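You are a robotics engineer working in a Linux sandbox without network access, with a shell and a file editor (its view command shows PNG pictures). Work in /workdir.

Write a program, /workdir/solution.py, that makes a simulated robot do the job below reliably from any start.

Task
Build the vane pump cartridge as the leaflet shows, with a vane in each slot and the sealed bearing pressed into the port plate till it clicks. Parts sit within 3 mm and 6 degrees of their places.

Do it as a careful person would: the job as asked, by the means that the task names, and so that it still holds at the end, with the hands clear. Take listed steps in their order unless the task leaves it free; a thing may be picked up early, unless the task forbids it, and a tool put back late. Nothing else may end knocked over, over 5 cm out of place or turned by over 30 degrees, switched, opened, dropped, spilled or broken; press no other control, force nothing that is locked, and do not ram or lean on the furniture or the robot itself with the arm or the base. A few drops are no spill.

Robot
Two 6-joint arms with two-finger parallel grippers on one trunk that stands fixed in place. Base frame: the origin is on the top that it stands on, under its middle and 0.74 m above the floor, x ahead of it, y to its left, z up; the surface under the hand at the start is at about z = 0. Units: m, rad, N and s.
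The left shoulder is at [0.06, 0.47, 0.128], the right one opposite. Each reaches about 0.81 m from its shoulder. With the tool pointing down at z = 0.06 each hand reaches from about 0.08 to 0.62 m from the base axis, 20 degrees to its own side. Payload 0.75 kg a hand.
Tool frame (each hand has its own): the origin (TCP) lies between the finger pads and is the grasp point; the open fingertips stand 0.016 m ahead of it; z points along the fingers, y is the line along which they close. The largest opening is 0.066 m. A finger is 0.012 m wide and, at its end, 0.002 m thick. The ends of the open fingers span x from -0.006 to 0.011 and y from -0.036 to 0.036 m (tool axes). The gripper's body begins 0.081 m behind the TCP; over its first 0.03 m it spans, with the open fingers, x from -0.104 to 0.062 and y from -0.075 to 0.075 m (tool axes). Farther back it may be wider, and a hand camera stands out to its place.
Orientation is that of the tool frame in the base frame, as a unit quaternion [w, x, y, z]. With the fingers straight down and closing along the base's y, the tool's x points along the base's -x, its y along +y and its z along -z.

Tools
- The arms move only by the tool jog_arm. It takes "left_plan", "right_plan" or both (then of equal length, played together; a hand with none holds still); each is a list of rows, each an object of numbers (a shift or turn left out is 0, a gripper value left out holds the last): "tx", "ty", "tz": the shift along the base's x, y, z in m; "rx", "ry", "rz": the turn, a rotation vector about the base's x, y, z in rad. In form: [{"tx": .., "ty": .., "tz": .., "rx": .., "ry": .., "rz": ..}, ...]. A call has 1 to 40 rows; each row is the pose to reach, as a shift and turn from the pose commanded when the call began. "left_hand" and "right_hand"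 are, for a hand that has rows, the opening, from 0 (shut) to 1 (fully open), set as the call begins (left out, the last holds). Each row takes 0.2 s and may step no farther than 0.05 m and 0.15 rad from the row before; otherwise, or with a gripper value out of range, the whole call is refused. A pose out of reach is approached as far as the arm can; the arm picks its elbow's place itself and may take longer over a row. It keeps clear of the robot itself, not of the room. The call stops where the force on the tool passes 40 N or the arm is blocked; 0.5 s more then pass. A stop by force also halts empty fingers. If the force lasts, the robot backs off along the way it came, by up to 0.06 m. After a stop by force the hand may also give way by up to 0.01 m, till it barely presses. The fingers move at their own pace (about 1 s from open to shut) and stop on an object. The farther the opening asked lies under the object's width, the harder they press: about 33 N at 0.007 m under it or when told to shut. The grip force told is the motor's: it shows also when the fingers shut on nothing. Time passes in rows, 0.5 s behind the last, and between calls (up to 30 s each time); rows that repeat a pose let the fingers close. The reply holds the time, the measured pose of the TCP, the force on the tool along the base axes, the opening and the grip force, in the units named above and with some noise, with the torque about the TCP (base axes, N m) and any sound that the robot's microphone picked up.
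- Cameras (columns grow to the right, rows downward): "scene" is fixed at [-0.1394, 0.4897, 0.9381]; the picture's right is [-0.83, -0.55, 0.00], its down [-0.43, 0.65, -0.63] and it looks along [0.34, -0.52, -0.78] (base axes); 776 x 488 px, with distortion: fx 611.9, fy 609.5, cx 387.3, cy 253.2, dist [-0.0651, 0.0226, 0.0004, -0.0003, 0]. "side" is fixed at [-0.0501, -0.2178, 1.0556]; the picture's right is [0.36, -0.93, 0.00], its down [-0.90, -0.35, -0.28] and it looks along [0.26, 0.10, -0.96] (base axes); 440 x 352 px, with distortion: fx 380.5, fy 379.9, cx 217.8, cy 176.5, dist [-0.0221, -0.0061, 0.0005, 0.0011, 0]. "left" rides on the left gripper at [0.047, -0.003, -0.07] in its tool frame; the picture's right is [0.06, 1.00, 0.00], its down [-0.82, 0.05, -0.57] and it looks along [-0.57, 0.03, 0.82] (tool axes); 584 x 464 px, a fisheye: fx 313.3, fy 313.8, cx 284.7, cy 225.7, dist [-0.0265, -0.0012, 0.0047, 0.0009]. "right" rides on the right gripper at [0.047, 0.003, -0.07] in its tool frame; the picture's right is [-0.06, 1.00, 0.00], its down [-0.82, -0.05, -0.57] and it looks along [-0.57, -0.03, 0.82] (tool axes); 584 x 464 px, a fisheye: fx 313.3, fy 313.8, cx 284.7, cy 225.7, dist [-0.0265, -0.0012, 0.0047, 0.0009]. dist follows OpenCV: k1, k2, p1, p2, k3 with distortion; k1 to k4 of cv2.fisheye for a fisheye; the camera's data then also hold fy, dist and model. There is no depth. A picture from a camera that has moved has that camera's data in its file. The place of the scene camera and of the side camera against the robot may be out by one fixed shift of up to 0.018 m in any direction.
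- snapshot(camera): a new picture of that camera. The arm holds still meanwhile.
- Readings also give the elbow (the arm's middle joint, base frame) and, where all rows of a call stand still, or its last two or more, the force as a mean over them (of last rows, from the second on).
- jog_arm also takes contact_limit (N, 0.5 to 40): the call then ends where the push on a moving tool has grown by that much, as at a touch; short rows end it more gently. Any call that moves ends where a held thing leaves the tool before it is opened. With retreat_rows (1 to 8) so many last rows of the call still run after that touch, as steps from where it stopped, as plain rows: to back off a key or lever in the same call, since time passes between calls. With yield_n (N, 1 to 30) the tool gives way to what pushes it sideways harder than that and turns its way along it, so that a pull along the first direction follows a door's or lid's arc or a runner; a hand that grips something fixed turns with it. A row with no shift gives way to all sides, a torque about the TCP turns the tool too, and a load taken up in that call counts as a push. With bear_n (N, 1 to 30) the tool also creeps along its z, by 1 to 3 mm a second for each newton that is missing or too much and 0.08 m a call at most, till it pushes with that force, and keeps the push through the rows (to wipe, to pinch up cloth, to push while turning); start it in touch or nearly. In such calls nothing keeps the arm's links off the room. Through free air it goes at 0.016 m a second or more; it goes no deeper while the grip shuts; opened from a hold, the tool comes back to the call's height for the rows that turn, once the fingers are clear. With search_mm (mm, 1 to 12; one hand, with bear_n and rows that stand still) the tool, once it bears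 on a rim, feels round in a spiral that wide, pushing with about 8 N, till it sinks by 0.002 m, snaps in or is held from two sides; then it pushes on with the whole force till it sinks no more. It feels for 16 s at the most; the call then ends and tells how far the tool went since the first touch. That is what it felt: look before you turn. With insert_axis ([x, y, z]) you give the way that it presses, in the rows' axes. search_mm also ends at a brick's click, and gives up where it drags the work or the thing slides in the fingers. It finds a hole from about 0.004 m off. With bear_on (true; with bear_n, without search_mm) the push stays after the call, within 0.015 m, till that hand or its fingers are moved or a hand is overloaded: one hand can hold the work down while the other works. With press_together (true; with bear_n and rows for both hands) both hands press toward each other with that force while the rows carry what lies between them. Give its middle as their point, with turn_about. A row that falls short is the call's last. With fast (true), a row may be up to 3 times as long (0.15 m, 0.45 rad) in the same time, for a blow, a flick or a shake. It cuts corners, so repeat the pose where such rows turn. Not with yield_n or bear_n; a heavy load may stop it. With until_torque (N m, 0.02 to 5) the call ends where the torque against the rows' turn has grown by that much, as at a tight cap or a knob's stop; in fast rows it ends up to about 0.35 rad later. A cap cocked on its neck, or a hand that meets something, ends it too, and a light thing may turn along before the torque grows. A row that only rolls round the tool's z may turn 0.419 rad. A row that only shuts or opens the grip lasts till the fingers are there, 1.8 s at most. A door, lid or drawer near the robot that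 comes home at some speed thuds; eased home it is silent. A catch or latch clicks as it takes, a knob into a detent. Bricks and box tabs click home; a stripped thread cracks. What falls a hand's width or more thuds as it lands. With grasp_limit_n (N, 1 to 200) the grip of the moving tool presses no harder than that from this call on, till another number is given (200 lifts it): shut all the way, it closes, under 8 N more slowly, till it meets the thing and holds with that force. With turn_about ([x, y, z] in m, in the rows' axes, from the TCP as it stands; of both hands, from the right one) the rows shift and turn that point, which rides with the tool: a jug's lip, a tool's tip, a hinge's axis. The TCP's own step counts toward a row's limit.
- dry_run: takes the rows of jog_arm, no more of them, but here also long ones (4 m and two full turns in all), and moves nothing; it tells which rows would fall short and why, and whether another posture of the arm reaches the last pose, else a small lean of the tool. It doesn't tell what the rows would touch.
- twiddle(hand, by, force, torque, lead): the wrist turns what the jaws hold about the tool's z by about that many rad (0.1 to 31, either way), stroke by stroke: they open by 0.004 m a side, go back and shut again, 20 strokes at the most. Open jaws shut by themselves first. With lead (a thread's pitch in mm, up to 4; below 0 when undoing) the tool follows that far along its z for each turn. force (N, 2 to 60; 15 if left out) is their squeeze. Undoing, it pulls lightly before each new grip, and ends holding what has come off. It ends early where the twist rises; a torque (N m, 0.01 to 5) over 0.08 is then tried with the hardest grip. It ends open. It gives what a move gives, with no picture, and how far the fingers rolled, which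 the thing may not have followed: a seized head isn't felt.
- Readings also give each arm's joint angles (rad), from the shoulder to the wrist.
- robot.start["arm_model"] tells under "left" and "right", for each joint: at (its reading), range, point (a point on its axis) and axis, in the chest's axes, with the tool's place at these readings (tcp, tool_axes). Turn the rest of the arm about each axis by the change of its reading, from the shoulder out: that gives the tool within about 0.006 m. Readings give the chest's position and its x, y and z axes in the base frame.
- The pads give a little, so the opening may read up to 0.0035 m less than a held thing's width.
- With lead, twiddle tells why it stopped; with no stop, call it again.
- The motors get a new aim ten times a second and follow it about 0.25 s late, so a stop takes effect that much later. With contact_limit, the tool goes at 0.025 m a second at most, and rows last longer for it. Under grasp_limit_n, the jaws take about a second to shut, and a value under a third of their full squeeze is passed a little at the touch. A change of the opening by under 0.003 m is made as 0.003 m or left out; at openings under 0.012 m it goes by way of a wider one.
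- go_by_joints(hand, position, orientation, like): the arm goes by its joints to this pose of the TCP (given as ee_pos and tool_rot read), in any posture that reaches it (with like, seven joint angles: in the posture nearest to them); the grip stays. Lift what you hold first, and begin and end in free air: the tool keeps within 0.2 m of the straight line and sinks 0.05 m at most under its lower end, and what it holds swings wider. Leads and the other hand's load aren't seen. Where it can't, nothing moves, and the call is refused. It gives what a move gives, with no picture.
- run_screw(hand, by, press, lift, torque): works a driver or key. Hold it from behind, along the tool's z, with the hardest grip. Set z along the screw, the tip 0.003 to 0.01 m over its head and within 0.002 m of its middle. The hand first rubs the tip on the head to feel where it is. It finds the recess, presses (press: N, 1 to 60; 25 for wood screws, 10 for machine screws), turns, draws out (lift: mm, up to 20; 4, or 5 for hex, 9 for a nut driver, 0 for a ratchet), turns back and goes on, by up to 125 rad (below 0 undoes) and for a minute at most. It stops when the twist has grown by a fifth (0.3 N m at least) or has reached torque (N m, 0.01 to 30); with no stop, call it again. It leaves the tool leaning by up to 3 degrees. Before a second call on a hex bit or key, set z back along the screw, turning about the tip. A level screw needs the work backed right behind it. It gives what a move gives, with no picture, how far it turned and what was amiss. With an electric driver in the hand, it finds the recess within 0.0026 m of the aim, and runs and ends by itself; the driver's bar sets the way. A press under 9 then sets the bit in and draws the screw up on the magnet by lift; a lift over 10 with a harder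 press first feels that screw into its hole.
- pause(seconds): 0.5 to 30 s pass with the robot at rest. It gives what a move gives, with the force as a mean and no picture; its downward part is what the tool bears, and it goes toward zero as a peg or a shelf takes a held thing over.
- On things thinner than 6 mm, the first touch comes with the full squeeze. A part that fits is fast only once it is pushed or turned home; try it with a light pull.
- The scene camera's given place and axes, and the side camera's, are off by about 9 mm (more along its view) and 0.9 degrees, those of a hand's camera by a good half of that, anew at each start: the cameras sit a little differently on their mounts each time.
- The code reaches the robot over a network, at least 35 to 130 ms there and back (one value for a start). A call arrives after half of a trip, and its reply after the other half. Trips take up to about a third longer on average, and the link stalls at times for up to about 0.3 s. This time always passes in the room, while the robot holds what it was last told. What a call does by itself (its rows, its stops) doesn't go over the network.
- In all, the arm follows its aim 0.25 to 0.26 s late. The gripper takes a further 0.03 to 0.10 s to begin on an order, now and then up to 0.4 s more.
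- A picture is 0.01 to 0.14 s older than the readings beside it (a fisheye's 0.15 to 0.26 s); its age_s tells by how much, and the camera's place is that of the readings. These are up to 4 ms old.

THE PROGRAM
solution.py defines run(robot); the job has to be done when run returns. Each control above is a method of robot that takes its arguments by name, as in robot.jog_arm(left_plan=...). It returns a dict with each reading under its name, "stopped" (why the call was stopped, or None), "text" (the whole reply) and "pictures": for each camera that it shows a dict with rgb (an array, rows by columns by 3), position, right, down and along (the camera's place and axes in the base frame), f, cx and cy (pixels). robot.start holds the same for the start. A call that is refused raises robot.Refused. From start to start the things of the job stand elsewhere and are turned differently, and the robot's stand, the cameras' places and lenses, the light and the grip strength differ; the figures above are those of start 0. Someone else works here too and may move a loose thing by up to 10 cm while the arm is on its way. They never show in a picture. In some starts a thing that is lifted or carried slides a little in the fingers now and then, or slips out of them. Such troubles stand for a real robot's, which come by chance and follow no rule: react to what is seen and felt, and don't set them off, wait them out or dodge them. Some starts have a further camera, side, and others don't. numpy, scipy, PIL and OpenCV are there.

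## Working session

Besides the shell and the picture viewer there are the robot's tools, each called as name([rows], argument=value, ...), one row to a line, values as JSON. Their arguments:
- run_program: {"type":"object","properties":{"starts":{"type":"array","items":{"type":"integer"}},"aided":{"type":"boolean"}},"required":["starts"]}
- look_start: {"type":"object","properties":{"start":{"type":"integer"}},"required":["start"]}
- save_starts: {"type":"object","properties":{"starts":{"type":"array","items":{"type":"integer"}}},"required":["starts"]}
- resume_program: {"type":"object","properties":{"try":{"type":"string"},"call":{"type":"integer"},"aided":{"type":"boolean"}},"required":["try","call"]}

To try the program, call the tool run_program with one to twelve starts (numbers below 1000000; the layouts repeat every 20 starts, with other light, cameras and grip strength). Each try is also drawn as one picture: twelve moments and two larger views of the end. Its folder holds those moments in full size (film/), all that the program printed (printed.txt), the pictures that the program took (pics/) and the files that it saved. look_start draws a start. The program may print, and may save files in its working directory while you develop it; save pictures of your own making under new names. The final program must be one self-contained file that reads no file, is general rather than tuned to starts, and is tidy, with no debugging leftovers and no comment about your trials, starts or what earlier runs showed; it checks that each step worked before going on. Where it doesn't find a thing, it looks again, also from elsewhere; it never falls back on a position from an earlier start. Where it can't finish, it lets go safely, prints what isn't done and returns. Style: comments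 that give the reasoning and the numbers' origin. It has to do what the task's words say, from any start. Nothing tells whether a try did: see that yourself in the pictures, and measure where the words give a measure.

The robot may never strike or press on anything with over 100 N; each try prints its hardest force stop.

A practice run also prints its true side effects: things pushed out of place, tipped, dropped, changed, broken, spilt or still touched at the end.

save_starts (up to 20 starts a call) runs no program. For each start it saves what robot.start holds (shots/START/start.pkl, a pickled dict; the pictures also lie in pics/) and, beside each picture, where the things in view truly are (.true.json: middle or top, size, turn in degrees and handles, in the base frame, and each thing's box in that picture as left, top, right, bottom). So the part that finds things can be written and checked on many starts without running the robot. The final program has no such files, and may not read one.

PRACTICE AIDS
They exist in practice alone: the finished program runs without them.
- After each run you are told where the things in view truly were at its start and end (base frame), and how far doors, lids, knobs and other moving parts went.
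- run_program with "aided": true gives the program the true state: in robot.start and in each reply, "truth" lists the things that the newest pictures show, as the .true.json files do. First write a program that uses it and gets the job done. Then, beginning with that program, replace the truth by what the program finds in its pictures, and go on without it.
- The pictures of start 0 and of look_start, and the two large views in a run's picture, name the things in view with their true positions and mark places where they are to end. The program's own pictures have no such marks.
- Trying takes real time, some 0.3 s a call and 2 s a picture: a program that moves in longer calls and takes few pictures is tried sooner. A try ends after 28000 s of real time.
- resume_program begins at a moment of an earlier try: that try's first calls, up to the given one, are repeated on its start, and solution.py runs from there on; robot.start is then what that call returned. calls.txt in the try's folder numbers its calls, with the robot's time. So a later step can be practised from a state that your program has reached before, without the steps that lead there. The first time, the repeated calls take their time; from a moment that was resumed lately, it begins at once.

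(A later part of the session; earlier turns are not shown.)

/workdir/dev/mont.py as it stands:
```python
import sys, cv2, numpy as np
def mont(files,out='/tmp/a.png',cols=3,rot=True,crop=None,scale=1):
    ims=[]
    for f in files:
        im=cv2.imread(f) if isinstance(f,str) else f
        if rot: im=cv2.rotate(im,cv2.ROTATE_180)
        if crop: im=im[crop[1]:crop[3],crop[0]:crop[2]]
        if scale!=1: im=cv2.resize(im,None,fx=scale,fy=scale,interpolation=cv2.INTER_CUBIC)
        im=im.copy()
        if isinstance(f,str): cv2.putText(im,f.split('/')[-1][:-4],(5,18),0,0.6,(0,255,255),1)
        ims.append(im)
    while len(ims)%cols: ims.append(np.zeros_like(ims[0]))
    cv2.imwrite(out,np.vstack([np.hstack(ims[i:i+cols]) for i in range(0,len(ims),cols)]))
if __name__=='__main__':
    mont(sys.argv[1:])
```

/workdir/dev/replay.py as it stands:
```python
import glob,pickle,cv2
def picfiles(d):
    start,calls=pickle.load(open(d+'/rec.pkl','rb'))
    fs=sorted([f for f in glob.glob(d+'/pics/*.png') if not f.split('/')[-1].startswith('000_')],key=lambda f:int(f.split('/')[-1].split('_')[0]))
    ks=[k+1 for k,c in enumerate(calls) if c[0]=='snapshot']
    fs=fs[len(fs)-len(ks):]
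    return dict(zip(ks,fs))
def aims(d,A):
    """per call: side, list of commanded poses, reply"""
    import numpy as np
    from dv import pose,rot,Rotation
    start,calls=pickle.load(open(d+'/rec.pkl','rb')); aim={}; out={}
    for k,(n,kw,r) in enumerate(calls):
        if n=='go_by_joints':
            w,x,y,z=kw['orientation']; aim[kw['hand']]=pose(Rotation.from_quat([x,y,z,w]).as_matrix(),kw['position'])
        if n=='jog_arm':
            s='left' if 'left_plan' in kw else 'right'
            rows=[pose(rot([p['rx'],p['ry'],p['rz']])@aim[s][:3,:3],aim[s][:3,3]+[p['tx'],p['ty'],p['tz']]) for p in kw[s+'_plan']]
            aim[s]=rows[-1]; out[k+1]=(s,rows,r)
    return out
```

```bash
cd /workdir/runs; for s in 26 21 24; do echo "=========== $s"; cat 019_start$s/printed.txt | tail -5; cat 019_start$s/log.txt | cut -c1-170; done | head -260
```

```text
=========== 26
SETBACK the rotor is not where it was
[3] mount True [ 42.35   4.48 -61.53]
[6] mount True [ 45.88  -4.01 -80.78]
[14]     0.62 merit 1.24 [294.07  48.36   0.  ] ['0.85', '0.80', '0.79']
[14]     0.50 merit 1.24 [290.49  20.64   0.  ] ['0.85', '0.80', '0.79']
[14]     0.27 merit -0.11 [ 363.07 -140.64    0.  ] ['0.44', '0.37', '0.36', '0.31']
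[31]     0.74 merit 1.32 [279.85  38.74   0.  ] ['0.90', '0.83', '0.79']
[31]     0.31 merit 1.32 [282.46  58.74   0.  ] ['0.90', '0.83', '0.79']
[31]     0.29 merit -0.13 [ 363.85 -117.26    0.  ] ['0.34', '0.33']
[39] calibrated 14 rms 1.16 prior 5.6
[39] leaflet 11.483119010925293 [0.52 0.16 0.  ] 12.0
[39]     0.74 merit 2.12 [ 145.98 -126.3     0.  ] ['0.98', '0.95', '0.94', '0.86']
[39]     0.60 merit 2.06 [ 142.8  -150.48    0.  ] ['0.95', '0.94', '0.92', '0.86']
[39]     0.55 merit 1.28 [155.08 -88.15   0.  ] ['0.79', '0.71', '0.71', '0.66']
[39] vane rack ['0.98', '0.95', '0.94', '0.86']
[39]     0.91 merit 1.66 [316.86 340.07   0.  ] ['0.99', '0.96', '0.91']
[39]     0.42 merit -0.38 [ 373.98 -136.8     0.  ] ['0.37', '0.30', '0.29', '0.25']
[39]     0.39 merit -0.19 [154.86 125.57   0.  ] ['0.39', '0.37', '0.33', '0.32']
[39] rotor block ['0.99', '0.96', '0.91']
[39]     0.62 merit 1.70 [ 375.48 -133.8     0.  ] ['0.88', '0.84', '0.80', '0.79']
[39]     0.39 merit 0.25 [151.82 122.32   0.  ] ['0.62', '0.48', '0.40', '0.35']
[39]     0.18 merit -0.87 [402.7   66.86   0.  ] ['0.22', '0.19', '0.17', '0.15']
[39] port plate ['0.88', '0.84', '0.80', '0.79']
[39]     0.69 merit 2.05 [157.82 122.32   0.  ] ['0.97', '0.96', '0.88', '0.86']
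[39]     0.36 merit 0.74 [153.23  99.52   0.  ] ['0.75', '0.64', '0.59', '0.35']
[39]     0.32 merit 1.12 [159.36 149.57   0.  ] ['0.84', '0.76', '0.76', '0.35']
[39] cam ring ['0.97', '0.96', '0.88', '0.86']
[39]     0.24 merit 1.30 [398.2  207.86   0.  ] ['0.80', '0.71', '0.71', '0.68']
[39]     0.14 merit -0.88 [175.98  71.7    0.  ] ['0.20', '0.20', '0.17', '0.15']
[39]     0.14 merit -0.56 [ 367.8  -175.98    0.  ] ['0.34', '0.31', '0.26', '0.13']
[39]     0.18 merit -0.03 [415.89 196.27   2.8 ] ['0.53', '0.48', '0.28', '0.27']
[39]     0.16 merit -1.12 [247.8  -81.48   2.8 ] ['0.37', '0.06', '0.03', '0.02']
[39]     0.16 merit -1.28 [243.36 175.07   2.8 ] ['0.16', '0.07', '0.06', '0.03']
[39] rotor ['0.80', '0.71', '0.71', '0.68']
[39]     0.81 merit 0.77 [415.82  63.82   0.  ] ['0.62', '0.59', '0.58', '0.58']
[39]     0.34 merit -0.27 [613.89 388.28   0.  ] ['0.28', '0.25']
[39]     0.31 merit 0.17 [406.86 232.07   0.  ] ['0.57']
[39] bearing ['0.62', '0.59', '0.58', '0.58']
[39] calibrated 29 rms 1.04 prior 5.8
[39] mast [0. 0. 0. 0. 0. 0.]
[39] fixture [282.48  53.44   0.     0.     0.     0.06]
[39] leaflet [518. 160.   0.   0.   0.  12.]
[39] vane rack [ 146.16 -126.14    0.      0.      0.     76.77]
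[39] rotor block [316.24 339.88   0.     0.     0.     0.14]
[39] port plate [ 374.67 -132.67    0.      0.      0.     72.49]
[39] cam ring [154.32 123.59   0.     0.     0.    63.17]
[39] rotor [394.98 207.77  -3.47   0.     0.    27.12]
[39] bearing [416.21  63.3   -4.76   0.     0.     0.18]
[39] === direct cam ring left lean 0 cost 0.3
[42]   sight cam ring 1 score 0.99 n 224 [-0.57 -2.6  -0.61 -0.36  0.74 -0.05] tilt 0.8
[44]   sight cam ring 1 score 0.88 n 160 [-0.76  0.57  3.17 -0.77  0.02  0.51] tilt 1.4
[44]  pick off [  0.67   0.98 -19.25   0.04  -0.08   0.47]
[46]   sight cam ring 1 score 0.82 n 159 [ 0.02  0.09  0.74  0.26 -0.23  0.43] tilt 1.0
[46]  pick off [-1.13 -0.98  1.4   0.07 -0.14  0.44]
[48]   sight cam ring 1 score 0.77 n 159 [ 0.31  0.09  0.18  0.34 -0.3   0.19] tilt 0.6
[48]  pick off [ 0.42  1.01 -1.1   0.03 -0.3  -0.2 ]
[50]   sight cam ring 1 score 0.79 n 159 [-0.09 -0.05 -0.15 -0.02  0.01  0.01] tilt 0.6
[50]  pick off [-0.62 -0.19  0.39  0.12  0.18 -0.14]
[51]  closed 11.1 32.7 [2.2, -2.8, 4.2]
[53]  lifted 11.1 [0.2, -1.1, -11.3]
[54]   held cam ring score 0.79 n 134 [-0.54  0.68  0.93  0.92 -1.35 -0.63] w 11.1
[56]   held cam ring score 0.72 n 135 [-0.88 -0.01  0.13  0.12  1.73 -0.77] w 11.1
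[56]   sight fixture 1 score 0.51 n 357 [-1.82 -1.51 -0.06  0.01  0.3   0.29] tilt 0.3
[58]   held cam ring score 0.77 n 135 [ 0.4   0.23  0.18  0.02 -0.96  0.38] w 11.1
[58]   sight fixture 1 score 0.69 n 216 [ 0.96  0.21  0.82 -0.57 -0.2  -0.22] tilt 0.6
[58]  seat off [-2.02  1.25 -4.65  1.15 -0.28  0.66]
[60]   held cam ring score 0.77 n 136 [-0.28 -0.18 -0.15 -0.1   0.68 -0.23] w 11.1
[60]   sight fixture 1 score 0.65 n 214 [ 0.24  0.38  0.14  0.06 -0.07  0.01] tilt 0.5
[60]  seat off [-1.69 -1.27 -1.05  0.19  0.62 -0.32]
[62]   held cam ring score 0.76 n 136 [ 0.02 -0.01 -0.06 -0.02 -0.05 -0.03] w 11.1
[62]   sight fixture 1 score 0.71 n 209 [-0.52 -0.36  0.04  0.05  0.09 -0.15] tilt 0.5
[62]  seat off [ 1.1  -0.6  -1.11 -0.   -0.11  0.26]
[64]   held cam ring score 0.77 n 135 [-0.02 -0.01 -0.01  0.05  0.04  0.03] w 11.1
[64]   sight fixture 1 score 0.67 n 209 [-0.01  0.1  -0.09  0.04  0.06 -0.11] tilt 0.4
[64]  seat off [-0.15  0.44 -0.24  0.02 -0.    0.05]
[65]   sink 8.0 lag 2.8 [-0.57 -0.5 ] [0.1, 0.7, 2.7]
[66]   sink 8.0 lag 1.8 [-1.46 -0.49] [1.4, -1.5, -0.6]
[67]   sink 8.0 lag 2.1 [-1.08 -0.7 ] [0.6, -0.4, 1.3]
[68]   sink 8.0 lag 2.3 [-1.26 -0.91] [0.1, -1.1, 3.1]
[69]   sink 8.0 lag 1.8 [-1.33 -0.72] [0.8, -2.0, 1.3]
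[70]   sink 3.8 lag 5.5 [-1.33 -0.72] [1.4, -3.6, 9.0]
[70]  at [-1.14 -0.54  2.55 -0.15  0.05  0.42]
[75]   sight fixture 1 score 0.69 n 226 [ 0.13  0.1   0.53 -0.05  0.16  0.1 ] tilt 0.6
[75]   sight cam ring 1 score 0.75 n 167 [-0.09 -0.28  0.36  0.79 -0.24  0.96] tilt 0.4
[75]  seated [-0.35 -0.42 -0.16  0.84 -0.4   0.85]
[75] === direct rotor left lean 0 cost 0.0
[79]   sight rotor 1 score 0.83 n 255 [-1.62  1.74  0.26  0.   -1.57 -0.14] tilt 1.6
[81]   sight rotor 1 score 0.61 n 236 [-0.94 -0.48  0.64  0.23  0.86  0.19] tilt 0.7
[81]  pick off [ -1.37   0.41 -22.39  -0.06  -0.23  -0.11]
[83]   sight rotor 1 score 0.49 n 206 [-0.72 -0.03  2.21  0.08  0.28 -0.16] tilt 0.5
[88] cpu 58.708764883
=========== 21
SETBACK the rotor is not where it was
[3] mount True [ 40.91  -1.25 -62.94]
[6] mount True [ 50.48  -3.32 -78.31]
[14]     0.73 merit 1.39 [284.77  49.6    0.  ] ['0.88', '0.86', '0.86']
[14]     0.35 merit -0.29 [ 375.24 -129.79    0.  ] ['0.32', '0.29', '0.29']
[14]     0.31 merit 1.40 [289.82  22.23   0.  ] ['0.88', '0.86', '0.86']
[31]     0.72 merit 1.33 [283.57  52.92   0.  ] ['0.88', '0.84', '0.81']
[31]     0.46 merit 1.33 [263.91  59.23   0.  ] ['0.88', '0.84', '0.81']
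[31]     0.33 merit 1.34 [265.41  92.23   0.  ] ['0.88', '0.84', '0.81']
[39] calibrated 14 rms 0.98 prior 7.0
[39] leaflet 12.696369051933289 [0.53 0.14 0.  ] 0.0
[39]     0.89 merit 2.25 [ 252.98 -205.08    0.  ] ['0.98', '0.97', '0.95', '0.95']
[39]     0.68 merit 2.06 [ 248.48 -229.08    0.  ] ['0.98', '0.95', '0.87', '0.86']
[39]     0.68 merit 2.06 [ 258.29 -181.09    0.  ] ['0.98', '0.95', '0.95', '0.79']
[39] vane rack ['0.98', '0.97', '0.95', '0.95']
[39]     0.90 merit 1.64 [319.31 335.37   0.  ] ['0.98', '0.96', '0.90']
[39]     0.44 merit -0.26 [372.98 -94.08   0.  ] ['0.43', '0.33', '0.32', '0.25']
[39]     0.40 merit -0.03 [ -15.4  -430.12    0.  ] ['0.37']
[39] rotor block ['0.98', '0.96', '0.90']
[39]     0.63 merit 1.80 [373.96 -92.07   0.  ] ['0.88', '0.86', '0.84', '0.82']
[39]     0.39 merit 0.37 [341.81 206.37   0.  ] ['0.60', '0.54', '0.43', '0.40']
[39]     0.22 merit -0.63 [ 417.98 -335.58    0.  ] ['0.23', '0.21', '0.14']
[39] port plate ['0.88', '0.86', '0.84', '0.82']
[39]     0.71 merit 2.14 [343.49 204.22   0.  ] ['0.98', '0.98', '0.91', '0.86']
[39]     0.38 merit 1.13 [341.81 227.37   0.  ] ['0.81', '0.75', '0.75', '0.41']
[39]     0.30 merit 0.73 [341.88 174.43   0.  ] ['0.76', '0.65', '0.63', '0.29']
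[39] cam ring ['0.98', '0.98', '0.91', '0.86']
[39]     0.33 merit 1.80 [181.79  49.91   0.  ] ['0.88', '0.88', '0.83', '0.81']
[39]     0.17 merit -0.44 [191.48  18.42   0.  ] ['0.34', '0.28', '0.28', '0.27']
[39]     0.16 merit -0.73 [338.68 -69.67   0.  ] ['0.30', '0.20', '0.20', '0.17']
[39]     0.27 merit 0.06 [165.29  39.41   2.8 ] ['0.51', '0.50', '0.33', '0.32']
[39]     0.18 merit 0.59 [192.29  31.91   2.8 ] ['0.73', '0.50', '0.49', '0.48']
[39]     0.17 merit -1.15 [245.81 168.87   2.8 ] ['0.19', '0.12', '0.09', '0.06']
[39] rotor ['0.88', '0.88', '0.83', '0.81']
[39]     0.85 merit 0.65 [ 422.48 -334.08    0.  ] ['0.81', '0.64']
[39]     0.35 merit -0.15 [208.18  42.83   0.  ] ['0.25']
[39]     0.34 merit -0.69 [169.96  84.93   0.  ] ['0.11', '0.00']
[39] bearing ['0.81', '0.64']
[39] calibrated 29 rms 0.98 prior 7.5
[39] mast [0. 0. 0. 0. 0. 0.]
[39] fixture [284.87  48.12   0.     0.     0.   179.81]
[39] leaflet [530. 136.   0.   0.   0.   0.]
[39] vane rack [ 254.15 -206.15    0.      0.      0.     78.31]
[39] rotor block [320.84 334.86   0.     0.     0.    -0.19]
[39] port plate [375.89 -92.85   0.     0.     0.   170.25]
[39] cam ring [344.24 203.39   0.     0.     0.   113.97]
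[39] rotor [183.54  51.71  -2.99   0.     0.    42.26]
[39] bearing [ 424.81 -335.43   -5.56    0.      0.     -0.1 ]
[39] === direct cam ring left lean 0 cost 0.4
[43]   sight cam ring 1 score 0.92 n 241 [ 0.16  1.83 -1.21 -0.02 -0.   -0.03] tilt 0.0
[45]   sight cam ring 1 score 0.70 n 160 [ 0.32  0.38  2.63  0.37 -1.    0.65] tilt 1.1
[45]  pick off [  1.67  -0.89 -19.96   0.08  -0.08   0.65]
[47]   sight cam ring 1 score 0.72 n 162 [-0.44 -0.09  0.68 -0.03  0.36  0.32] tilt 0.7
[47]  pick off [-0.55  0.24  0.48 -0.14  0.21  0.04]
[48]  closed 10.9 32.8 [0.6, 1.2, 3.9]
[50]  lifted 10.9 [0.6, 0.4, -10.2]
[51]   held cam ring score 0.75 n 134 [ 0.53 -0.33  0.61 -1.06  1.81 -1.11] w 10.9
[54]   held cam ring score 0.77 n 136 [ 0.87  0.18 -0.12  0.25 -1.4  -0.68] w 10.9
[54]   sight fixture 1 score 0.59 n 392 [ 0.37  1.43  0.63 -0.15 -0.36  0.03] tilt 0.4
[56]   held cam ring score 0.80 n 136 [-0.18 -0.03 -0.03 -0.04  0.43  0.22] w 10.9
[56]   sight fixture 1 score 0.69 n 237 [ 0.13 -0.93  0.02  0.55  0.08 -0.22] tilt 0.5
[56]  seat off [ 1.54  1.6  -4.4  -1.05  0.05  0.5 ]
[58]   held cam ring score 0.78 n 135 [-0.19 -0.14  0.13 -0.1   0.28  0.14] w 10.9
[58]   sight fixture 1 score 0.69 n 226 [-0.16  0.1   0.13 -0.17  0.15 -0.11] tilt 0.3
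[58]  seat off [-0.22 -0.8  -0.32 -0.17  0.07  0.18]
[60]   held cam ring score 0.81 n 134 [ 0.24  0.18 -0.16  0.07 -0.47 -0.18] w 10.9
[60]   sight fixture 1 score 0.70 n 226 [ 0.19 -0.19 -0.04 -0.08  0.13  0.08] tilt 0.2
[60]  seat off [-1.03 -1.35  0.15 -0.02 -0.65 -0.08]
[62]   held cam ring score 0.79 n 134 [-0.03 -0.03  0.01 -0.08  0.03  0.03] w 10.9
[62]   sight fixture 1 score 0.68 n 227 [-0.06  0.24 -0.03  0.02 -0.03  0.03] tilt 0.2
[62]  seat off [-0.3  -0.89  0.03 -0.12 -0.02  0.02]
[64]   held cam ring score 0.81 n 134 [-0.07 -0.05  0.04 -0.03  0.11  0.03] w 10.9
[64]   sight fixture 1 score 0.67 n 232 [ 0.02 -0.11  0.33  0.13 -0.32 -0.16] tilt 0.5
[64]  seat off [ 0.98  0.21 -0.1  -0.17  0.41  0.1 ]
[66]   held cam ring score 0.82 n 134 [ 0.18  0.09 -0.09  0.03 -0.3  -0.08] w 10.9
[66]   sight fixture 1 score 0.71 n 230 [ 0.11  0.1  -0.34 -0.1   0.39  0.04] tilt 0.2
[66]  seat off [-0.14 -0.16 -0.44  0.3  -0.73 -0.14]
[67]   sink 8.0 lag 3.3 [-0.37 -0.42] [0.4, -1.3, 4.8]
[68]   sink 7.7 lag 7.0 [-1.57 -0.48] [-2.7, 1.6, 7.1]
[69]   sink 4.0 lag 4.3 [-1.38 -0.55] [-0.3, 1.0, 3.3]
[70]   sink 6.7 lag 2.8 [-0.99 -0.92] [0.4, -1.1, 3.2]
[71]   sink 8.0 lag 1.1 [-1.01 -0.69] [-0.1, -1.7, 0.1]
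[72]   sink 9.2 lag 5.2 [-1.11 -0.47] [-1.3, 1.0, 8.3]
[72]  at [ 0.51  0.26  2.29  0.43 -0.83  0.11]
[77]   sight fixture 1 score 0.71 n 237 [-0.01  0.04  0.38  0.26 -0.36  0.12] tilt 0.6
[77]   sight cam ring 1 score 0.77 n 174 [ 0.18  0.3   0.59 -0.78 -0.8   1.4 ] tilt 1.0
[77]  seated [ 0.47  0.47  0.2  -1.03 -0.44  1.28]
[77] === direct rotor left lean 0 cost 0.0
[81]   sight rotor 1 score 0.86 n 258 [-0.94 -1.52  0.87  0.04 -0.63 -0.21] tilt 0.6
[83]   sight rotor 1 score 0.04 n 236 [-1.36  0.65 -0.69 -0.02  0.53  0.06] tilt 0.1
[88] cpu 58.417413305
=========== 24
SETBACK stopped in row 6 (left hand): the held thing left the tool; the commanded pose is now the measured one
[3] mount True [ 46.76  -1.31 -79.18]
[6] mount True [ 56.08   0.91 -76.44]
[14]     0.57 merit 1.21 [307.97  38.57   0.  ] ['0.84', '0.78', '0.78']
[14]     0.45 merit 1.21 [310.27  14.3    0.  ] ['0.84', '0.78', '0.78']
[14]     0.30 merit -0.36 [ 391.87 -113.73    0.  ] ['0.33', '0.29', '0.22']
[31]     0.74 merit 1.47 [278.38  35.4    0.  ] ['0.93', '0.87', '0.87']
[31]     0.34 merit 1.46 [288.93  59.82   0.  ] ['0.93', '0.87', '0.86']
[39] calibrated 14 rms 1.22 prior 8.8
[39] leaflet 11.558926820755005 [ 0.48 -0.04  0.  ] 0.0
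[39]     0.92 merit 2.20 [ 273.12 -199.33    0.  ] ['0.97', '0.95', '0.94', '0.93']
[39]     0.69 merit 2.03 [ 277.62 -175.33    0.  ] ['0.97', '0.95', '0.93', '0.77']
[39]     0.39 merit 0.09 [459.26  59.35   0.  ] ['0.46', '0.41', '0.41']
[39] vane rack ['0.97', '0.95', '0.94', '0.93']
[39]     0.89 merit 1.61 [311.75 340.51   0.  ] ['0.99', '0.94', '0.89']
[39]     0.39 merit -0.13 [ 390.17 -100.54    0.  ] ['0.46', '0.39', '0.35', '0.27']
[39]     0.36 merit -0.15 [390.26 198.85   0.  ] ['0.42', '0.35', '0.35', '0.33']
[39] rotor block ['0.99', '0.94', '0.89']
[39]     0.59 merit 1.74 [ 390.12 -100.33    0.  ] ['0.85', '0.84', '0.84', '0.81']
[39]     0.35 merit 0.32 [390.26 200.35   0.  ] ['0.53', '0.49', '0.45', '0.44']
[39]     0.20 merit -0.58 [388.85  45.28   0.  ] ['0.29', '0.28', '0.23', '0.21']
[39] port plate ['0.85', '0.84', '0.84', '0.81']
[39]     0.58 merit 2.06 [393.26 200.35   0.  ] ['0.94', '0.93', '0.91', '0.87']
[39]     0.34 merit 0.83 [369.26 195.85   0.  ] ['0.70', '0.64', '0.58', '0.51']
[39]     0.31 merit 1.27 [389.21 224.93   0.  ] ['0.83', '0.82', '0.76', '0.46']
[39] cam ring ['0.94', '0.93', '0.91', '0.87']
[39]     0.33 merit 0.97 [167.21 250.43   0.  ] ['0.89', '0.88']
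[39]     0.14 merit -0.72 [354.26  62.35   0.  ] ['0.28', '0.23', '0.21', '0.16']
[39]     0.14 merit -0.87 [369.71 -61.57   0.  ] ['0.29', '0.16', '0.15', '0.14']
[39]     0.25 merit 0.39 [156.71 232.43   2.8 ] ['0.59', '0.53', '0.45', '0.42']
[39]     0.19 merit -0.04 [150.71 259.43   2.8 ] ['0.39', '0.37']
[39]     0.18 merit -0.74 [239.75 175.51   2.8 ] ['0.48', '0.20', '0.11', '0.07']
[39] rotor ['0.89', '0.88']
[39]     0.84 merit 1.07 [392.11  59.39   0.  ] ['0.86', '0.62', '0.60', '0.59']
[39]     0.30 merit -0.29 [-53.39 -30.61   0.  ] ['0.42', '0.10']
[39]     0.30 merit 0.35 [139.25 225.01   0.  ] ['0.91', '0.40', '0.25']
[39] bearing ['0.86', '0.62', '0.60', '0.59']
[39] calibrated 29 rms 1.10 prior 9.5
[39] mast [0. 0. 0. 0. 0. 0.]
[39] fixture [ 279.44   53.86    0.     -0.     -0.   -179.86]
[39] leaflet [482. -44.   0.   0.   0.   0.]
[39] vane rack [ 274.54 -199.09    0.      0.      0.     78.02]
[39] rotor block [313.06 339.47   0.     0.     0.     0.21]
[39] port plate [ 392.13 -100.87    0.      0.      0.    142.51]
[39] cam ring [394.66 200.06   0.     0.     0.    21.04]
[39] rotor [168.16 249.31  -3.99   0.     0.    49.96]
[39] bearing [395.78  56.54  -6.37   0.     0.     0.04]
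[39] === direct cam ring left lean 0 cost 0.3
[42]   sight cam ring 1 score 1.00 n 244 [-2.7  -0.38 -1.   -0.55  0.35 -0.12] tilt 0.6
[44]   sight cam ring 1 score 0.75 n 167 [-0.82  0.68  3.15  0.29 -0.06  1.37] tilt 0.4
[44]  pick off [  1.94   1.56 -18.85  -0.     0.     1.24]
[46]   sight cam ring 1 score 0.66 n 167 [ 0.26  0.44  1.    0.04 -0.65  0.34] tilt 0.4
[46]  pick off [-0.59  1.07  0.07 -0.03  0.12  0.2 ]
[48]   sight cam ring 1 score 0.64 n 166 [-0.18  0.21 -0.32  0.17  0.11  0.11] tilt 0.2
[48]  pick off [ 0.53  0.16 -0.16  0.1   0.03  0.2 ]
[49]  closed 11.1 32.5 [0.6, 0.6, 5.2]
[51]  lifted 11.1 [1.0, -0.4, -11.5]
[52]   held cam ring score 0.75 n 142 [ 0.89  0.52  0.95  0.37 -1.24  0.2 ] w 11.1
[54]   held cam ring score 0.75 n 144 [ 0.55  0.02 -3.39 -0.69 -1.11 -1.57] w 11.1
[54]   sight fixture 1 score 0.80 n 420 [ 0.61  0.32  0.03  0.24 -0.09  0.21] tilt 0.3
[56]   held cam ring score 0.78 n 144 [-0.35 -0.12  0.1   1.24 -0.32  1.38] w 11.1
[56]   sight fixture 1 score 0.76 n 272 [-0.4  -1.4   0.63 -0.37 -0.14 -0.28] tilt 0.3
[56]  seat off [ 1.2   0.39 -5.73  1.22 -0.61  1.5 ]
[58]   held cam ring score 0.79 n 143 [-0.07 -0.04 -0.07 -0.04  0.11 -0.08] w 11.1
[58]   sight fixture 1 score 0.78 n 267 [ 0.3  -0.04  0.12  0.04 -0.01  0.03] tilt 0.3
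[58]  seat off [ 1.21  0.24 -1.02  0.05 -0.16 -0.19]
[60]   held cam ring score 0.76 n 143 [ 0.04  0.03  0.03  0.05 -0.06  0.06] w 11.1
[60]   sight fixture 1 score 0.76 n 274 [-0.02 -0.03  0.19 -0.01  0.03 -0.05] tilt 0.2
[60]  seat off [-0.18 -0.21  0.29  0.   -0.01  0.5 ]
[61]   sink 8.0 lag 2.3 [ 0.32 -0.02] [1.5, 0.4, 2.2]
[62]   sink 8.0 lag 0.2 [ 0.48 -0.07] [2.6, -2.9, 0.9]
[63]   sink 8.0 lag 2.2 [0.35 0.37] [0.5, -1.0, 1.0]
[64]   sink 8.0 lag 1.6 [0.62 0.2 ] [0.5, -0.3, 0.6]
[65]   sink 8.0 lag 1.0 [ 0.61 -0.07] [1.2, -0.6, 4.1]
[66]   sink 4.3 lag 5.3 [ 0.61 -0.07] [2.5, -4.5, 9.6]
```

```bash
cd /workdir/dev; sed -n '/direct rotor/,$p' ../runs/019_start24/log.txt | cut -c1-170; python3 see.py 019_start21 81,83,86,88 1 0 2; cp /tmp/a.png /tmp/a21.png; python3 see.py 019_start26 79,81,83 2.5 90 3; cp /tmp/a.png /tmp/a26.png; ls ../runs/019_start24/pics | tail -8; cat ../runs/019_start21/calls.txt | sed -n 76,90p
```

```text
[71] === direct rotor left lean 0 cost 0.0
[74]   sight rotor 1 score 0.85 n 258 [ 2.01 -0.35  1.3   0.08  0.24  0.66] tilt 0.3
[76]   sight rotor 1 score 0.80 n 236 [-0.02  0.56  2.46 -0.33 -0.73  0.11] tilt 0.5
[76]  pick off [  0.2   -0.05 -20.27  -0.06  -0.12  -0.03]
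[78]   sight rotor 1 score 0.80 n 211 [-0.02  0.37  0.83  0.12  0.37 -0.11] tilt 0.2
[78]  pick off [ 0.96 -0.98  0.52  0.03  0.22 -0.09]
[80]   sight rotor 1 score 0.78 n 210 [-0.4  -0.41  0.41 -0.1   0.2  -0.03] tilt 0.2
[80]  pick off [-0.32  0.4   0.85  0.19  0.17 -0.12]
[81]  closed 11.5 33.3 [1.2, 2.2, 2.0]
[83] NOTE jog_arm stopped in row 6 (left hand): the held thing left the tool; the commanded pose is now the measured one [('stopped in row 6 (left hand)', 'the held thing
[89] cpu 59.956794537
096_left.json
096_left.png
098_left.json
098_left.png
106_left.json
106_left.png
108_left.json
108_left.png
76 196.0 s jog_arm
77 196.1 s snapshot
78 198.3 s jog_arm
79 205.9 s jog_arm
80 209.7 s jog_arm
81 209.7 s snapshot
82 213.8 s jog_arm
83 213.8 s snapshot
84 216.1 s jog_arm
85 217.4 s jog_arm
86 217.6 s snapshot
87 218.9 s jog_arm
88 219.0 s snapshot
```

View /tmp/a21.png

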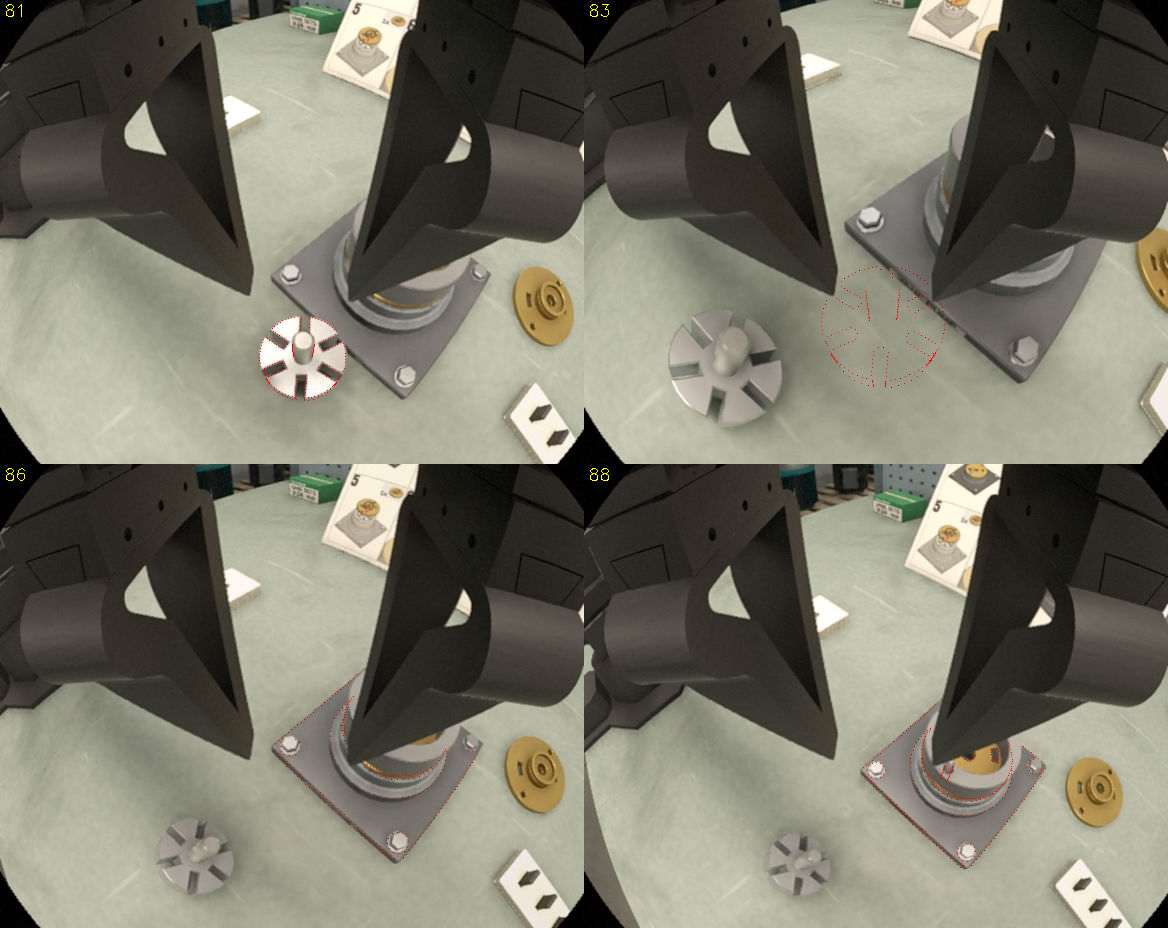

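View /tmp/a26.png

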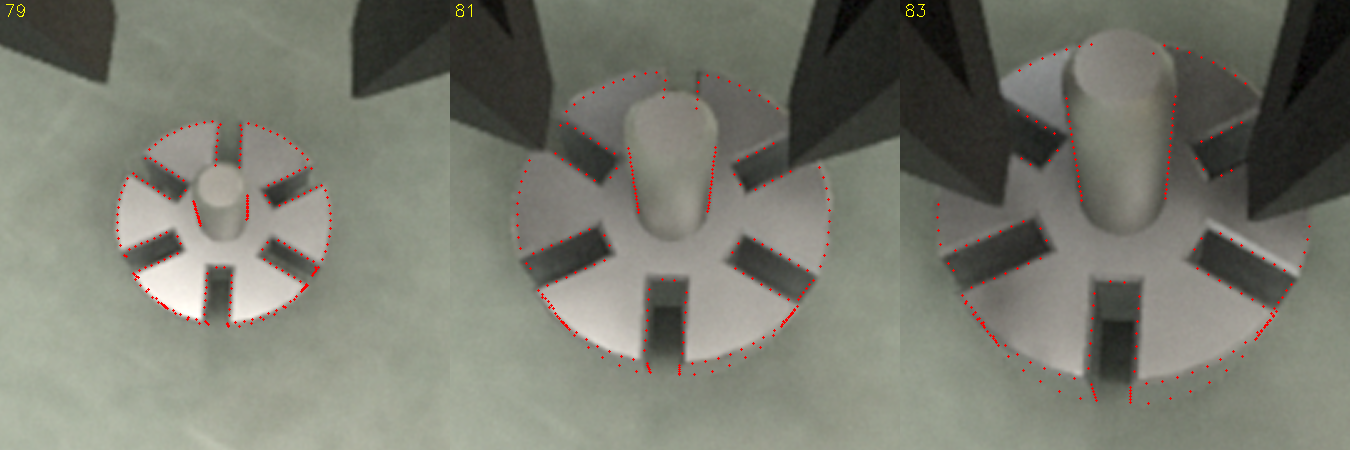

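```bash
cd /workdir/runs; for s in 22 23 27 29 31; do echo "=========== $s"; grep -E "===|felt|NOTE|seated| at |press|closed|REFUSED|cpu" 019_start$s/log.txt | cut -c1-130 | grep -v "press off"; done | awk '{print}' | head -230
```

```text
=========== 22
[39] === direct cam ring left lean 0 cost 0.3
[47]  closed 10.9 33.2 [-1.2, 1.8, 3.8]
[62]  at [-0.78  0.02 35.53 -0.3   0.07  0.28]
[63] NOTE jog_arm stopped in row 2 (left hand): it sank and bears again, or is held from two sides; the commanded pose is now the 
[64]  felt [-1.41 -0.08 15.06 -1.39 -0.61  0.69]
[75]  at [-2.21 -0.53 29.63 -0.57 -0.66  0.03]
[76] NOTE jog_arm stopped in row 2 (left hand): it sank and bears again, or is held from two sides; the commanded pose is now the 
[77]  felt [-1.33 -0.23 18.01  0.01 -0.41  0.29]
[93]  at [-1.53 -0.38  1.66 -0.12  0.56 -0.15]
[98]  seated [-0.74 -0.4   0.41  1.15  0.5   1.45]
[98] === direct rotor left lean 0 cost 0.0
[107]  closed 11.6 32.6 [2.7, -0.4, 3.2]
[120]  at [-0.6   0.07  0.77 -0.02 -0.17  0.19]
[125]  seated [ 0.26  0.   -0.88 -0.22 -0.96 -0.25]
[125] === direct vane right lean -20 cost 2.1
[135]  closed 4.0 33.7 [1.9, 0.3, 5.7]
[148]  at [ 0.33 -0.06 12.4  -0.09  0.13  0.34]
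[153]  seated [ 0.41 -0.77  3.09 -0.3   0.19  1.35]
[153] === relay vane right [ 0.16 -0.04]
[161]  closed 4.0 32.6 [1.2, 0.7, 6.2]
[175] === direct vane left lean -10 cost 2.1
[190]  closed 4.0 33.3 [0.8, -1.7, 5.0]
[203]  at [-0.36  0.13 11.23  0.25  0.13 -0.06]
[208]  seated [ 0.27 -0.16  0.53 -0.14  0.1  -0.16]
[208] === direct vane right lean -5 cost 4.8
[217]  closed 4.0 32.3 [1.9, 0.9, 4.6]
[232]  at [-0.56 -0.68 12.52  0.26 -0.13  0.15]
[237]  seated [ 0.67 -0.4   1.91  0.46  0.39  1.32]
[237] === direct vane right lean -20 cost 7.8
[247]  closed 4.0 33.3 [1.1, 0.1, 4.0]
[260]  at [ 0.57  0.39 15.23  0.54 -0.19  0.26]
[265]  seated [-0.3  -0.7   1.81 -0.04 -0.95  1.02]
[265] === relay vane right [ 0.14 -0.02]
[275]  closed 4.0 33.3 [-0.6, -2.0, 3.8]
[289] === direct vane left lean -15 cost 2.0
[300]  closed 4.0 33.0 [2.0, -4.1, 5.0]
[312]  at [-0.16 -0.46 12.37 -0.19  0.19 -1.04]
[317]  seated [ 0.54  0.14  0.14 -0.4  -0.05 -1.01]
[317] === relay vane right [ 0.16 -0.04]
[328]  closed 4.0 33.1 [-0.2, -2.8, 3.0]
[342] === direct vane left lean -10 cost 2.4
[355]  closed 4.0 32.5 [0.9, -0.3, 4.9]
[368]  at [ 0.02 -1.78 27.58 -0.78 -0.08 -0.44]
[369] NOTE jog_arm stopped in row 2 (left hand): it sank and bears again, or is held from two sides; the commanded pose is now the
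[370]  felt [ 0.49  0.33 11.06 -1.31 -0.12  0.34]
[375]  seated [-0.53 -0.22  1.62 -0.43  0.13  2.13]
[375] === direct port plate left lean 0 cost 0.0
[385] cpu 69.314001065
=========== 23
[39] === direct cam ring left lean 0 cost 0.3
[53]  closed 10.9 31.2 [0.2, 0.2, 3.1]
[69]  at [-2.31 -0.58 30.63 -0.52  0.24  0.27]
[70] NOTE jog_arm stopped in row 2 (left hand): it sank and bears again, or is held from two sides; the commanded pose is now the 
[71]  felt [-0.92 -0.15  1.24  0.62  0.4   0.14]
[76]  seated [-0.75 -0.25  0.16  1.36  0.57  1.18]
[76] === direct rotor right lean 10 cost 0.3
[88]  closed 11.4 30.3 [-0.2, 0.4, 3.6]
[104]  at [-0.67 -0.03 -0.15 -0.14  0.42  0.11]
[109]  seated [-0.25  0.04  0.26  0.46  0.3   0.02]
[109] === direct vane right lean -10 cost 2.1
[117]  closed 3.9 30.4 [3.3, 1.8, 4.6]
[130]  at [-0.7   0.19 15.83 -0.02  0.04  0.24]
[135]  seated [-0.06 -1.03  2.94 -0.15  0.07  0.68]
[135] === direct vane right lean -10 cost 2.1
[145]  closed 3.9 30.9 [0.4, 1.2, 5.3]
[158]  at [-0.95  0.34 11.94  0.01 -0.21  0.81]
[163]  seated [ 0.06  0.96 -0.36  0.3   0.2   1.25]
[163] === direct vane right lean -15 cost 1.9
[174]  closed 3.9 30.9 [3.9, 5.1, 5.3]
[193]  at [-0.3   0.57 13.07  0.09  0.05  0.35]
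[198]  seated [ 0.27 -0.58  1.27 -0.12 -0.13 -0.42]
[198] === direct vane right lean -5 cost 2.3
[206]  closed 3.9 31.1 [2.5, 0.9, 4.8]
[219]  at [ 0.45 -1.09 25.55 -0.49  0.   -0.22]
[220] NOTE jog_arm stopped in row 2 (right hand): it sank and bears again, or is held from two sides; the commanded pose is now th
[221]  felt [-0.13 -0.03 11.95 -0.77  0.18 -0.16]
[226]  seated [ 0.39 -0.66  0.26  0.33  0.08 -0.21]
[226] === direct vane right lean 0 cost 2.9
[236]  closed 3.9 31.1 [2.6, 2.1, 4.0]
[250]  at [ 0.64  0.33 12.44  0.   -0.24  0.87]
[255]  seated [-0.55 -0.47  1.64  0.01 -0.22  1.59]
[255] === direct vane right lean 0 cost 3.1
[264]  closed 3.9 31.0 [0.1, 0.8, 5.1]
[277]  at [-0.32  0.25 13.   -0.1  -0.2  -0.06]
[282]  seated [-0.38 -0.09  0.41  0.05  0.32 -0.03]
[282] === direct port plate right lean -10 cost 0.4
[293]  closed 35.6 31.1 [0.1, 0.2, 4.9]
[307]  at [-0.37 -0.35  3.8  -0.1  -0.22 -0.15]
[312]  seated [-0.56  0.66  0.95 -0.55 -0.16 -0.17]
[312] === direct bearing right lean 0 cost 2.0
[322]  closed 26.5 31.5 [0.0, -0.7, 4.4]
[335]  at [ 0.02  0.19  5.6  -0.41 -0.45 -0.08]
[340]  seated [-0.25 -0.32  1.13 -0.66 -0.25 -0.1 ]
[351]  press [-0.19  0.9   0.25 -0.04 -0.18  0.12] [2.7, 4.5, 5.2]
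[352]  press [ 0.    0.9   0.26 -0.12 -0.1   0.12] [3.4, 5.8, 11.5]
[353]  press [-0.11  0.91  0.34 -0.29  0.39  0.13] [2.4, 5.1, 14.0]
[354]  press [-0.32  0.82  0.44 -0.54  0.79  0.14] [2.5, 3.9, 18.0]
[355]  press [-0.32  0.82  0.42 -0.54  1.12  0.15] [1.4, 0.9, 19.2]
[356]  press [-0.32  0.82  0.52 -0.54  1.12  0.15] [-1.6, -6.1, 21.9]
[357] NOTE jog_arm None [('heard', 'snap')]
[357]  press [-0.54  1.13  1.42 -0.71  1.28  0.16] [-0.1, -1.7, 28.1]
[362] cpu 72.551085747
=========== 27
[39] === direct cam ring left lean 0 cost 0.4
[47]  closed 11.0 32.3 [1.5, -2.3, 5.3]
[63]  at [ 1.11  0.62  2.4   0.06 -0.02  0.37]
[68]  seated [ 0.86  0.45  0.3  -1.34 -0.53  1.02]
[68] === direct rotor left lean 0 cost 0.0
[77]  closed 11.5 33.2 [-4.9, 6.5, 1.1]
[91]  at [ 1.28  0.29 -0.94 -0.41 -0.68  0.15]
[96]  seated [ 0.5   0.46 -0.45  0.27 -0.35  0.47]
[96] === direct vane right lean -20 cost 2.1
[105]  closed 3.7 33.2 [1.4, -0.8, 4.4]
[118]  at [ 0.54 -0.39 12.3   0.03  0.08 -0.12]
[123]  seated [ 0.06 -0.    0.49  0.06 -0.22 -0.09]
[123] === direct vane right lean -5 cost 4.9
[131]  closed 3.7 33.2 [1.4, 0.3, 4.9]
[144]  at [-0.05  0.3  13.41 -0.03 -0.04  0.26]
[149]  seated [ 0.31  0.9   0.4  -0.38  0.   -0.14]
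[149] === direct vane left lean -20 cost 6.6
[162]  closed 3.7 33.2 [-0.2, -0.8, 3.0]
[175]  at [-0.41  0.18 13.83 -0.28  0.14  0.09]
[180]  seated [ 0.05  0.33  0.6  -0.02 -0.11  0.11]
[180] === direct vane left lean -10 cost 4.2
[188]  closed 3.7 33.0 [0.6, 5.0, 3.7]
[199]  at [ 0.09 -0.75 13.79  0.22 -0.16 -0.03]
[204]  seated [ 0.11  0.56  1.04 -0.59  0.42 -0.29]
[204] === direct vane left lean -5 cost 2.6
[212]  closed 3.7 33.5 [0.7, -2.6, 3.2]
[224]  at [-0.16 -0.43 14.63  0.23 -0.36 -1.33]
[229]  seated [-0.54  0.52  0.94  0.22 -0.28 -1.46]
[229] cpu 69.470462514
=========== 29
[39] === direct cam ring left lean 0 cost 0.3
[47]  closed 11.1 33.2 [-0.4, 1.1, 3.4]
[72]  at [-0.89 -1.02  0.76  0.28  0.19 -2.13]
[77]  seated [ 0.01  0.08  0.89  0.63 -0.09  0.87]
[77] === direct rotor left lean 0 cost 0.0
[86]  closed 11.4 32.8 [0.8, 0.9, 5.3]
[103]  at [-0.63  0.08  1.63  0.26 -0.04 -0.08]
[108]  seated [ 0.11  0.02 -0.34  0.16 -0.16 -0.3 ]
[108] === direct vane right lean -35 cost 4.5
[117]  closed 3.7 33.1 [0.6, 0.9, 3.1]
[134]  at [-0.6   0.11 15.13  0.01  0.11 -0.38]
[139]  seated [-0.33 -0.28 -1.55  0.11 -0.48 -0.12]
[139] === direct vane left lean -35 cost 5.9
[150]  closed 3.7 33.0 [1.0, 0.5, 5.0]
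[163]  at [-0.01 -0.13 13.62  0.04 -0.12  0.46]
[168]  seated [ 0.89  0.78  0.94 -0.07 -0.03 -0.66]
[168] === direct vane left lean -10 cost 7.6
[176]  closed 3.7 33.2 [2.4, -7.0, 3.8]
[187]  at [-0.47  0.07 24.8   0.53  0.43  0.34]
[188] NOTE jog_arm stopped in row 2 (left hand): it sank and bears again, or is held from two sides; the commanded pose is now the
[189]  felt [ 0.03 -0.62 13.4   1.88  0.58  0.6 ]
[194]  seated [-0.39  1.01  0.73 -0.21 -0.5   1.19]
[194] === direct vane left lean -15 cost 2.4
[202]  closed 3.7 33.1 [-0.3, 4.1, 3.1]
[214]  at [-0.27 -0.3  13.79  0.01 -0.11 -0.29]
[219]  seated [ 0.61  0.86 -0.02  0.26  0.36  0.42]
[219] === direct vane left lean -10 cost 2.4
[232]  closed 3.7 33.0 [-0.8, 4.6, 3.8]
[243]  at [-0.85  0.15 12.47 -0.22  0.12  0.05]
[248]  seated [ 0.56 -0.92  0.39  0.28  0.2  -0.29]
[248] === direct vane left lean -10 cost 2.3
[258]  closed 3.7 33.5 [0.1, 1.8, 2.7]
[272]  at [ 0.    0.22 12.63  0.13  0.05 -0.44]
[277]  seated [ 1.06  0.96 -0.21 -0.61  0.26 -0.09]
[277] === direct port plate right lean -35 cost 5.2
[286]  closed 35.49999999999999 32.7 [-3.4, -2.3, 5.5]
[307]  at [-0.03  2.6  36.78  1.17 -0.58 -0.11]
[308] NOTE jog_arm stopped in row 2 (right hand): it sank and bears again, or is held from two sides; the commanded pose is now th
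[309]  felt [ 0.4  -1.69  3.45  4.48 -0.92  0.41]
[314]  seated [-0.45 -0.46  1.56  0.14 -0.73 -0.29]
[314] === direct bearing left lean 10 cost 2.4
[323]  closed 26.4 32.8 [3.0, -4.7, 4.8]
[335]  at [-0.44 -0.12  5.17  0.02 -0.33  0.02]
[340]  seated [-0.05  0.55 -0.07 -0.33 -0.49  0.07]
[348]  press [ 0.51  0.19  0.15 -0.12  0.08 -0.17] [1.4, -2.3, 7.1]
[349]  press [ 0.56 -0.3   0.24  0.14  0.06 -0.18] [1.7, -2.2, 14.6]
[350]  press [ 0.54 -0.01  0.3   0.61  0.12 -0.09] [1.2, -0.8, 17.8]
[351]  press [ 0.52 -0.01  0.48  0.83  0.21 -0.1 ] [-0.8, 1.4, 21.9]
[352] NOTE jog_arm None [('heard', 'snap')]
[352]  press [ 0.43 -0.22  0.87  1.09  0.19 -0.11] [-2.0, 1.9, 26.4]
[357] cpu 71.911258851
=========== 31
[39] === direct cam ring left lean 10 cost 1.2
[54]  closed 11.5 33.4 [1.6, -1.7, 3.9]
[78]  at [ 1.58  0.56 11.24 -0.11  0.45  0.34]
[79] NOTE jog_arm stopped in row 2 (left hand): it sank and bears again, or is held from two sides; the commanded pose is now the 
[80]  felt [ 1.13  0.36  2.71 -0.13  1.23  0.53]
[85]  seated [ 0.44  0.1   0.56 -1.26 -0.3   1.49]
[85] === direct rotor right lean 0 cost 0.0
[95]  closed 11.5 33.4 [-3.1, -4.7, 1.5]
[109]  at [-0.52  0.14  2.35  0.28  0.05 -0.32]
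[114]  seated [ 0.25  0.02  0.21  0.24 -0.24 -0.92]
[114] === direct vane right lean -10 cost 2.1
[122]  closed 3.8 32.8 [2.6, 0.9, 5.6]
[133]  at [-0.79 -0.2  12.36 -0.01 -0.04  0.89]
[138]  seated [ 0.26 -0.88  2.75 -0.4   0.09  1.26]
[138] === direct vane right lean -15 cost 1.9
[146]  closed 3.8 32.9 [-1.1, -4.2, 4.9]
[159]  at [-0.88  1.5  24.93  0.52  0.26  0.71]
[160] NOTE jog_arm stopped in row 2 (right hand): it sank and bears again, or is held from two sides; the commanded pose is now th
[161]  felt [-0.18  0.15 11.29  2.92  1.24  0.84]
[166]  seated [-0.63  0.05  1.41  0.45 -0.19 -1.08]
[166] === direct vane right lean -5 cost 2.2
[174]  closed 3.8 33.2 [1.4, -0.1, 4.8]
[185]  at [ 0.16 -0.18 13.03 -0.19  0.16 -0.7 ]
[190]  seated [-0.13  0.28  0.6   0.16  0.38 -0.04]
[190] === direct vane right lean -15 cost 2.1
[200]  closed 3.8 33.1 [2.3, 1.0, 3.9]
[211]  at [ 1.02 -0.28 12.4   0.02  0.06  0.45]
[216]  seated [ 0.34  0.65 -0.31 -0.37  0.09 -0.85]
[216] === direct vane right lean -5 cost 2.6
[224]  closed 3.8 33.0 [0.4, -0.3, 3.7]
[240]  at [-0.28  0.   14.12  0.02 -0.    0.13]
[245]  seated [-0.04  0.05  0.53  0.2  -0.02 -0.28]
[245] === direct vane right lean 0 cost 3.1
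[254]  closed 3.8 32.4 [0.9, -3.9, 4.6]
[267]  at [-0.09  0.01 13.08 -0.07  0.34  0.36]
[272]  seated [ 0.45 -0.7   0.48  0.05  0.18  1.32]
[272] === direct port plate right lean 0 cost 0.0
[282]  closed 35.7 32.2 [0.4, 1.7, 4.5]
[301]  at [-1.01 -0.21  3.63 -0.28  0.23  0.11]
[306]  seated [ 0.75  0.49  2.32 -0.26  0.21  1.4 ]
[306] === direct bearing right lean 0 cost 2.0
[316] cpu 69.756768669
```

```bash
cd /workdir/dev; python3 see.py 019_start24 80,87,89 1 0 3 2>&1 | tail -3; cat ../runs/019_start24/calls.txt | sed -n 78,92p
```

```text
78 194.5 s snapshot
79 199.0 s jog_arm
80 199.1 s snapshot
81 201.5 s jog_arm
82 203.3 s jog_arm
83 205.2 s jog_arm
84 206.0 s go_by_joints
85 208.3 s jog_arm
86 209.7 s jog_arm
87 209.8 s snapshot
88 211.3 s jog_arm
89 211.3 s snapshot
```

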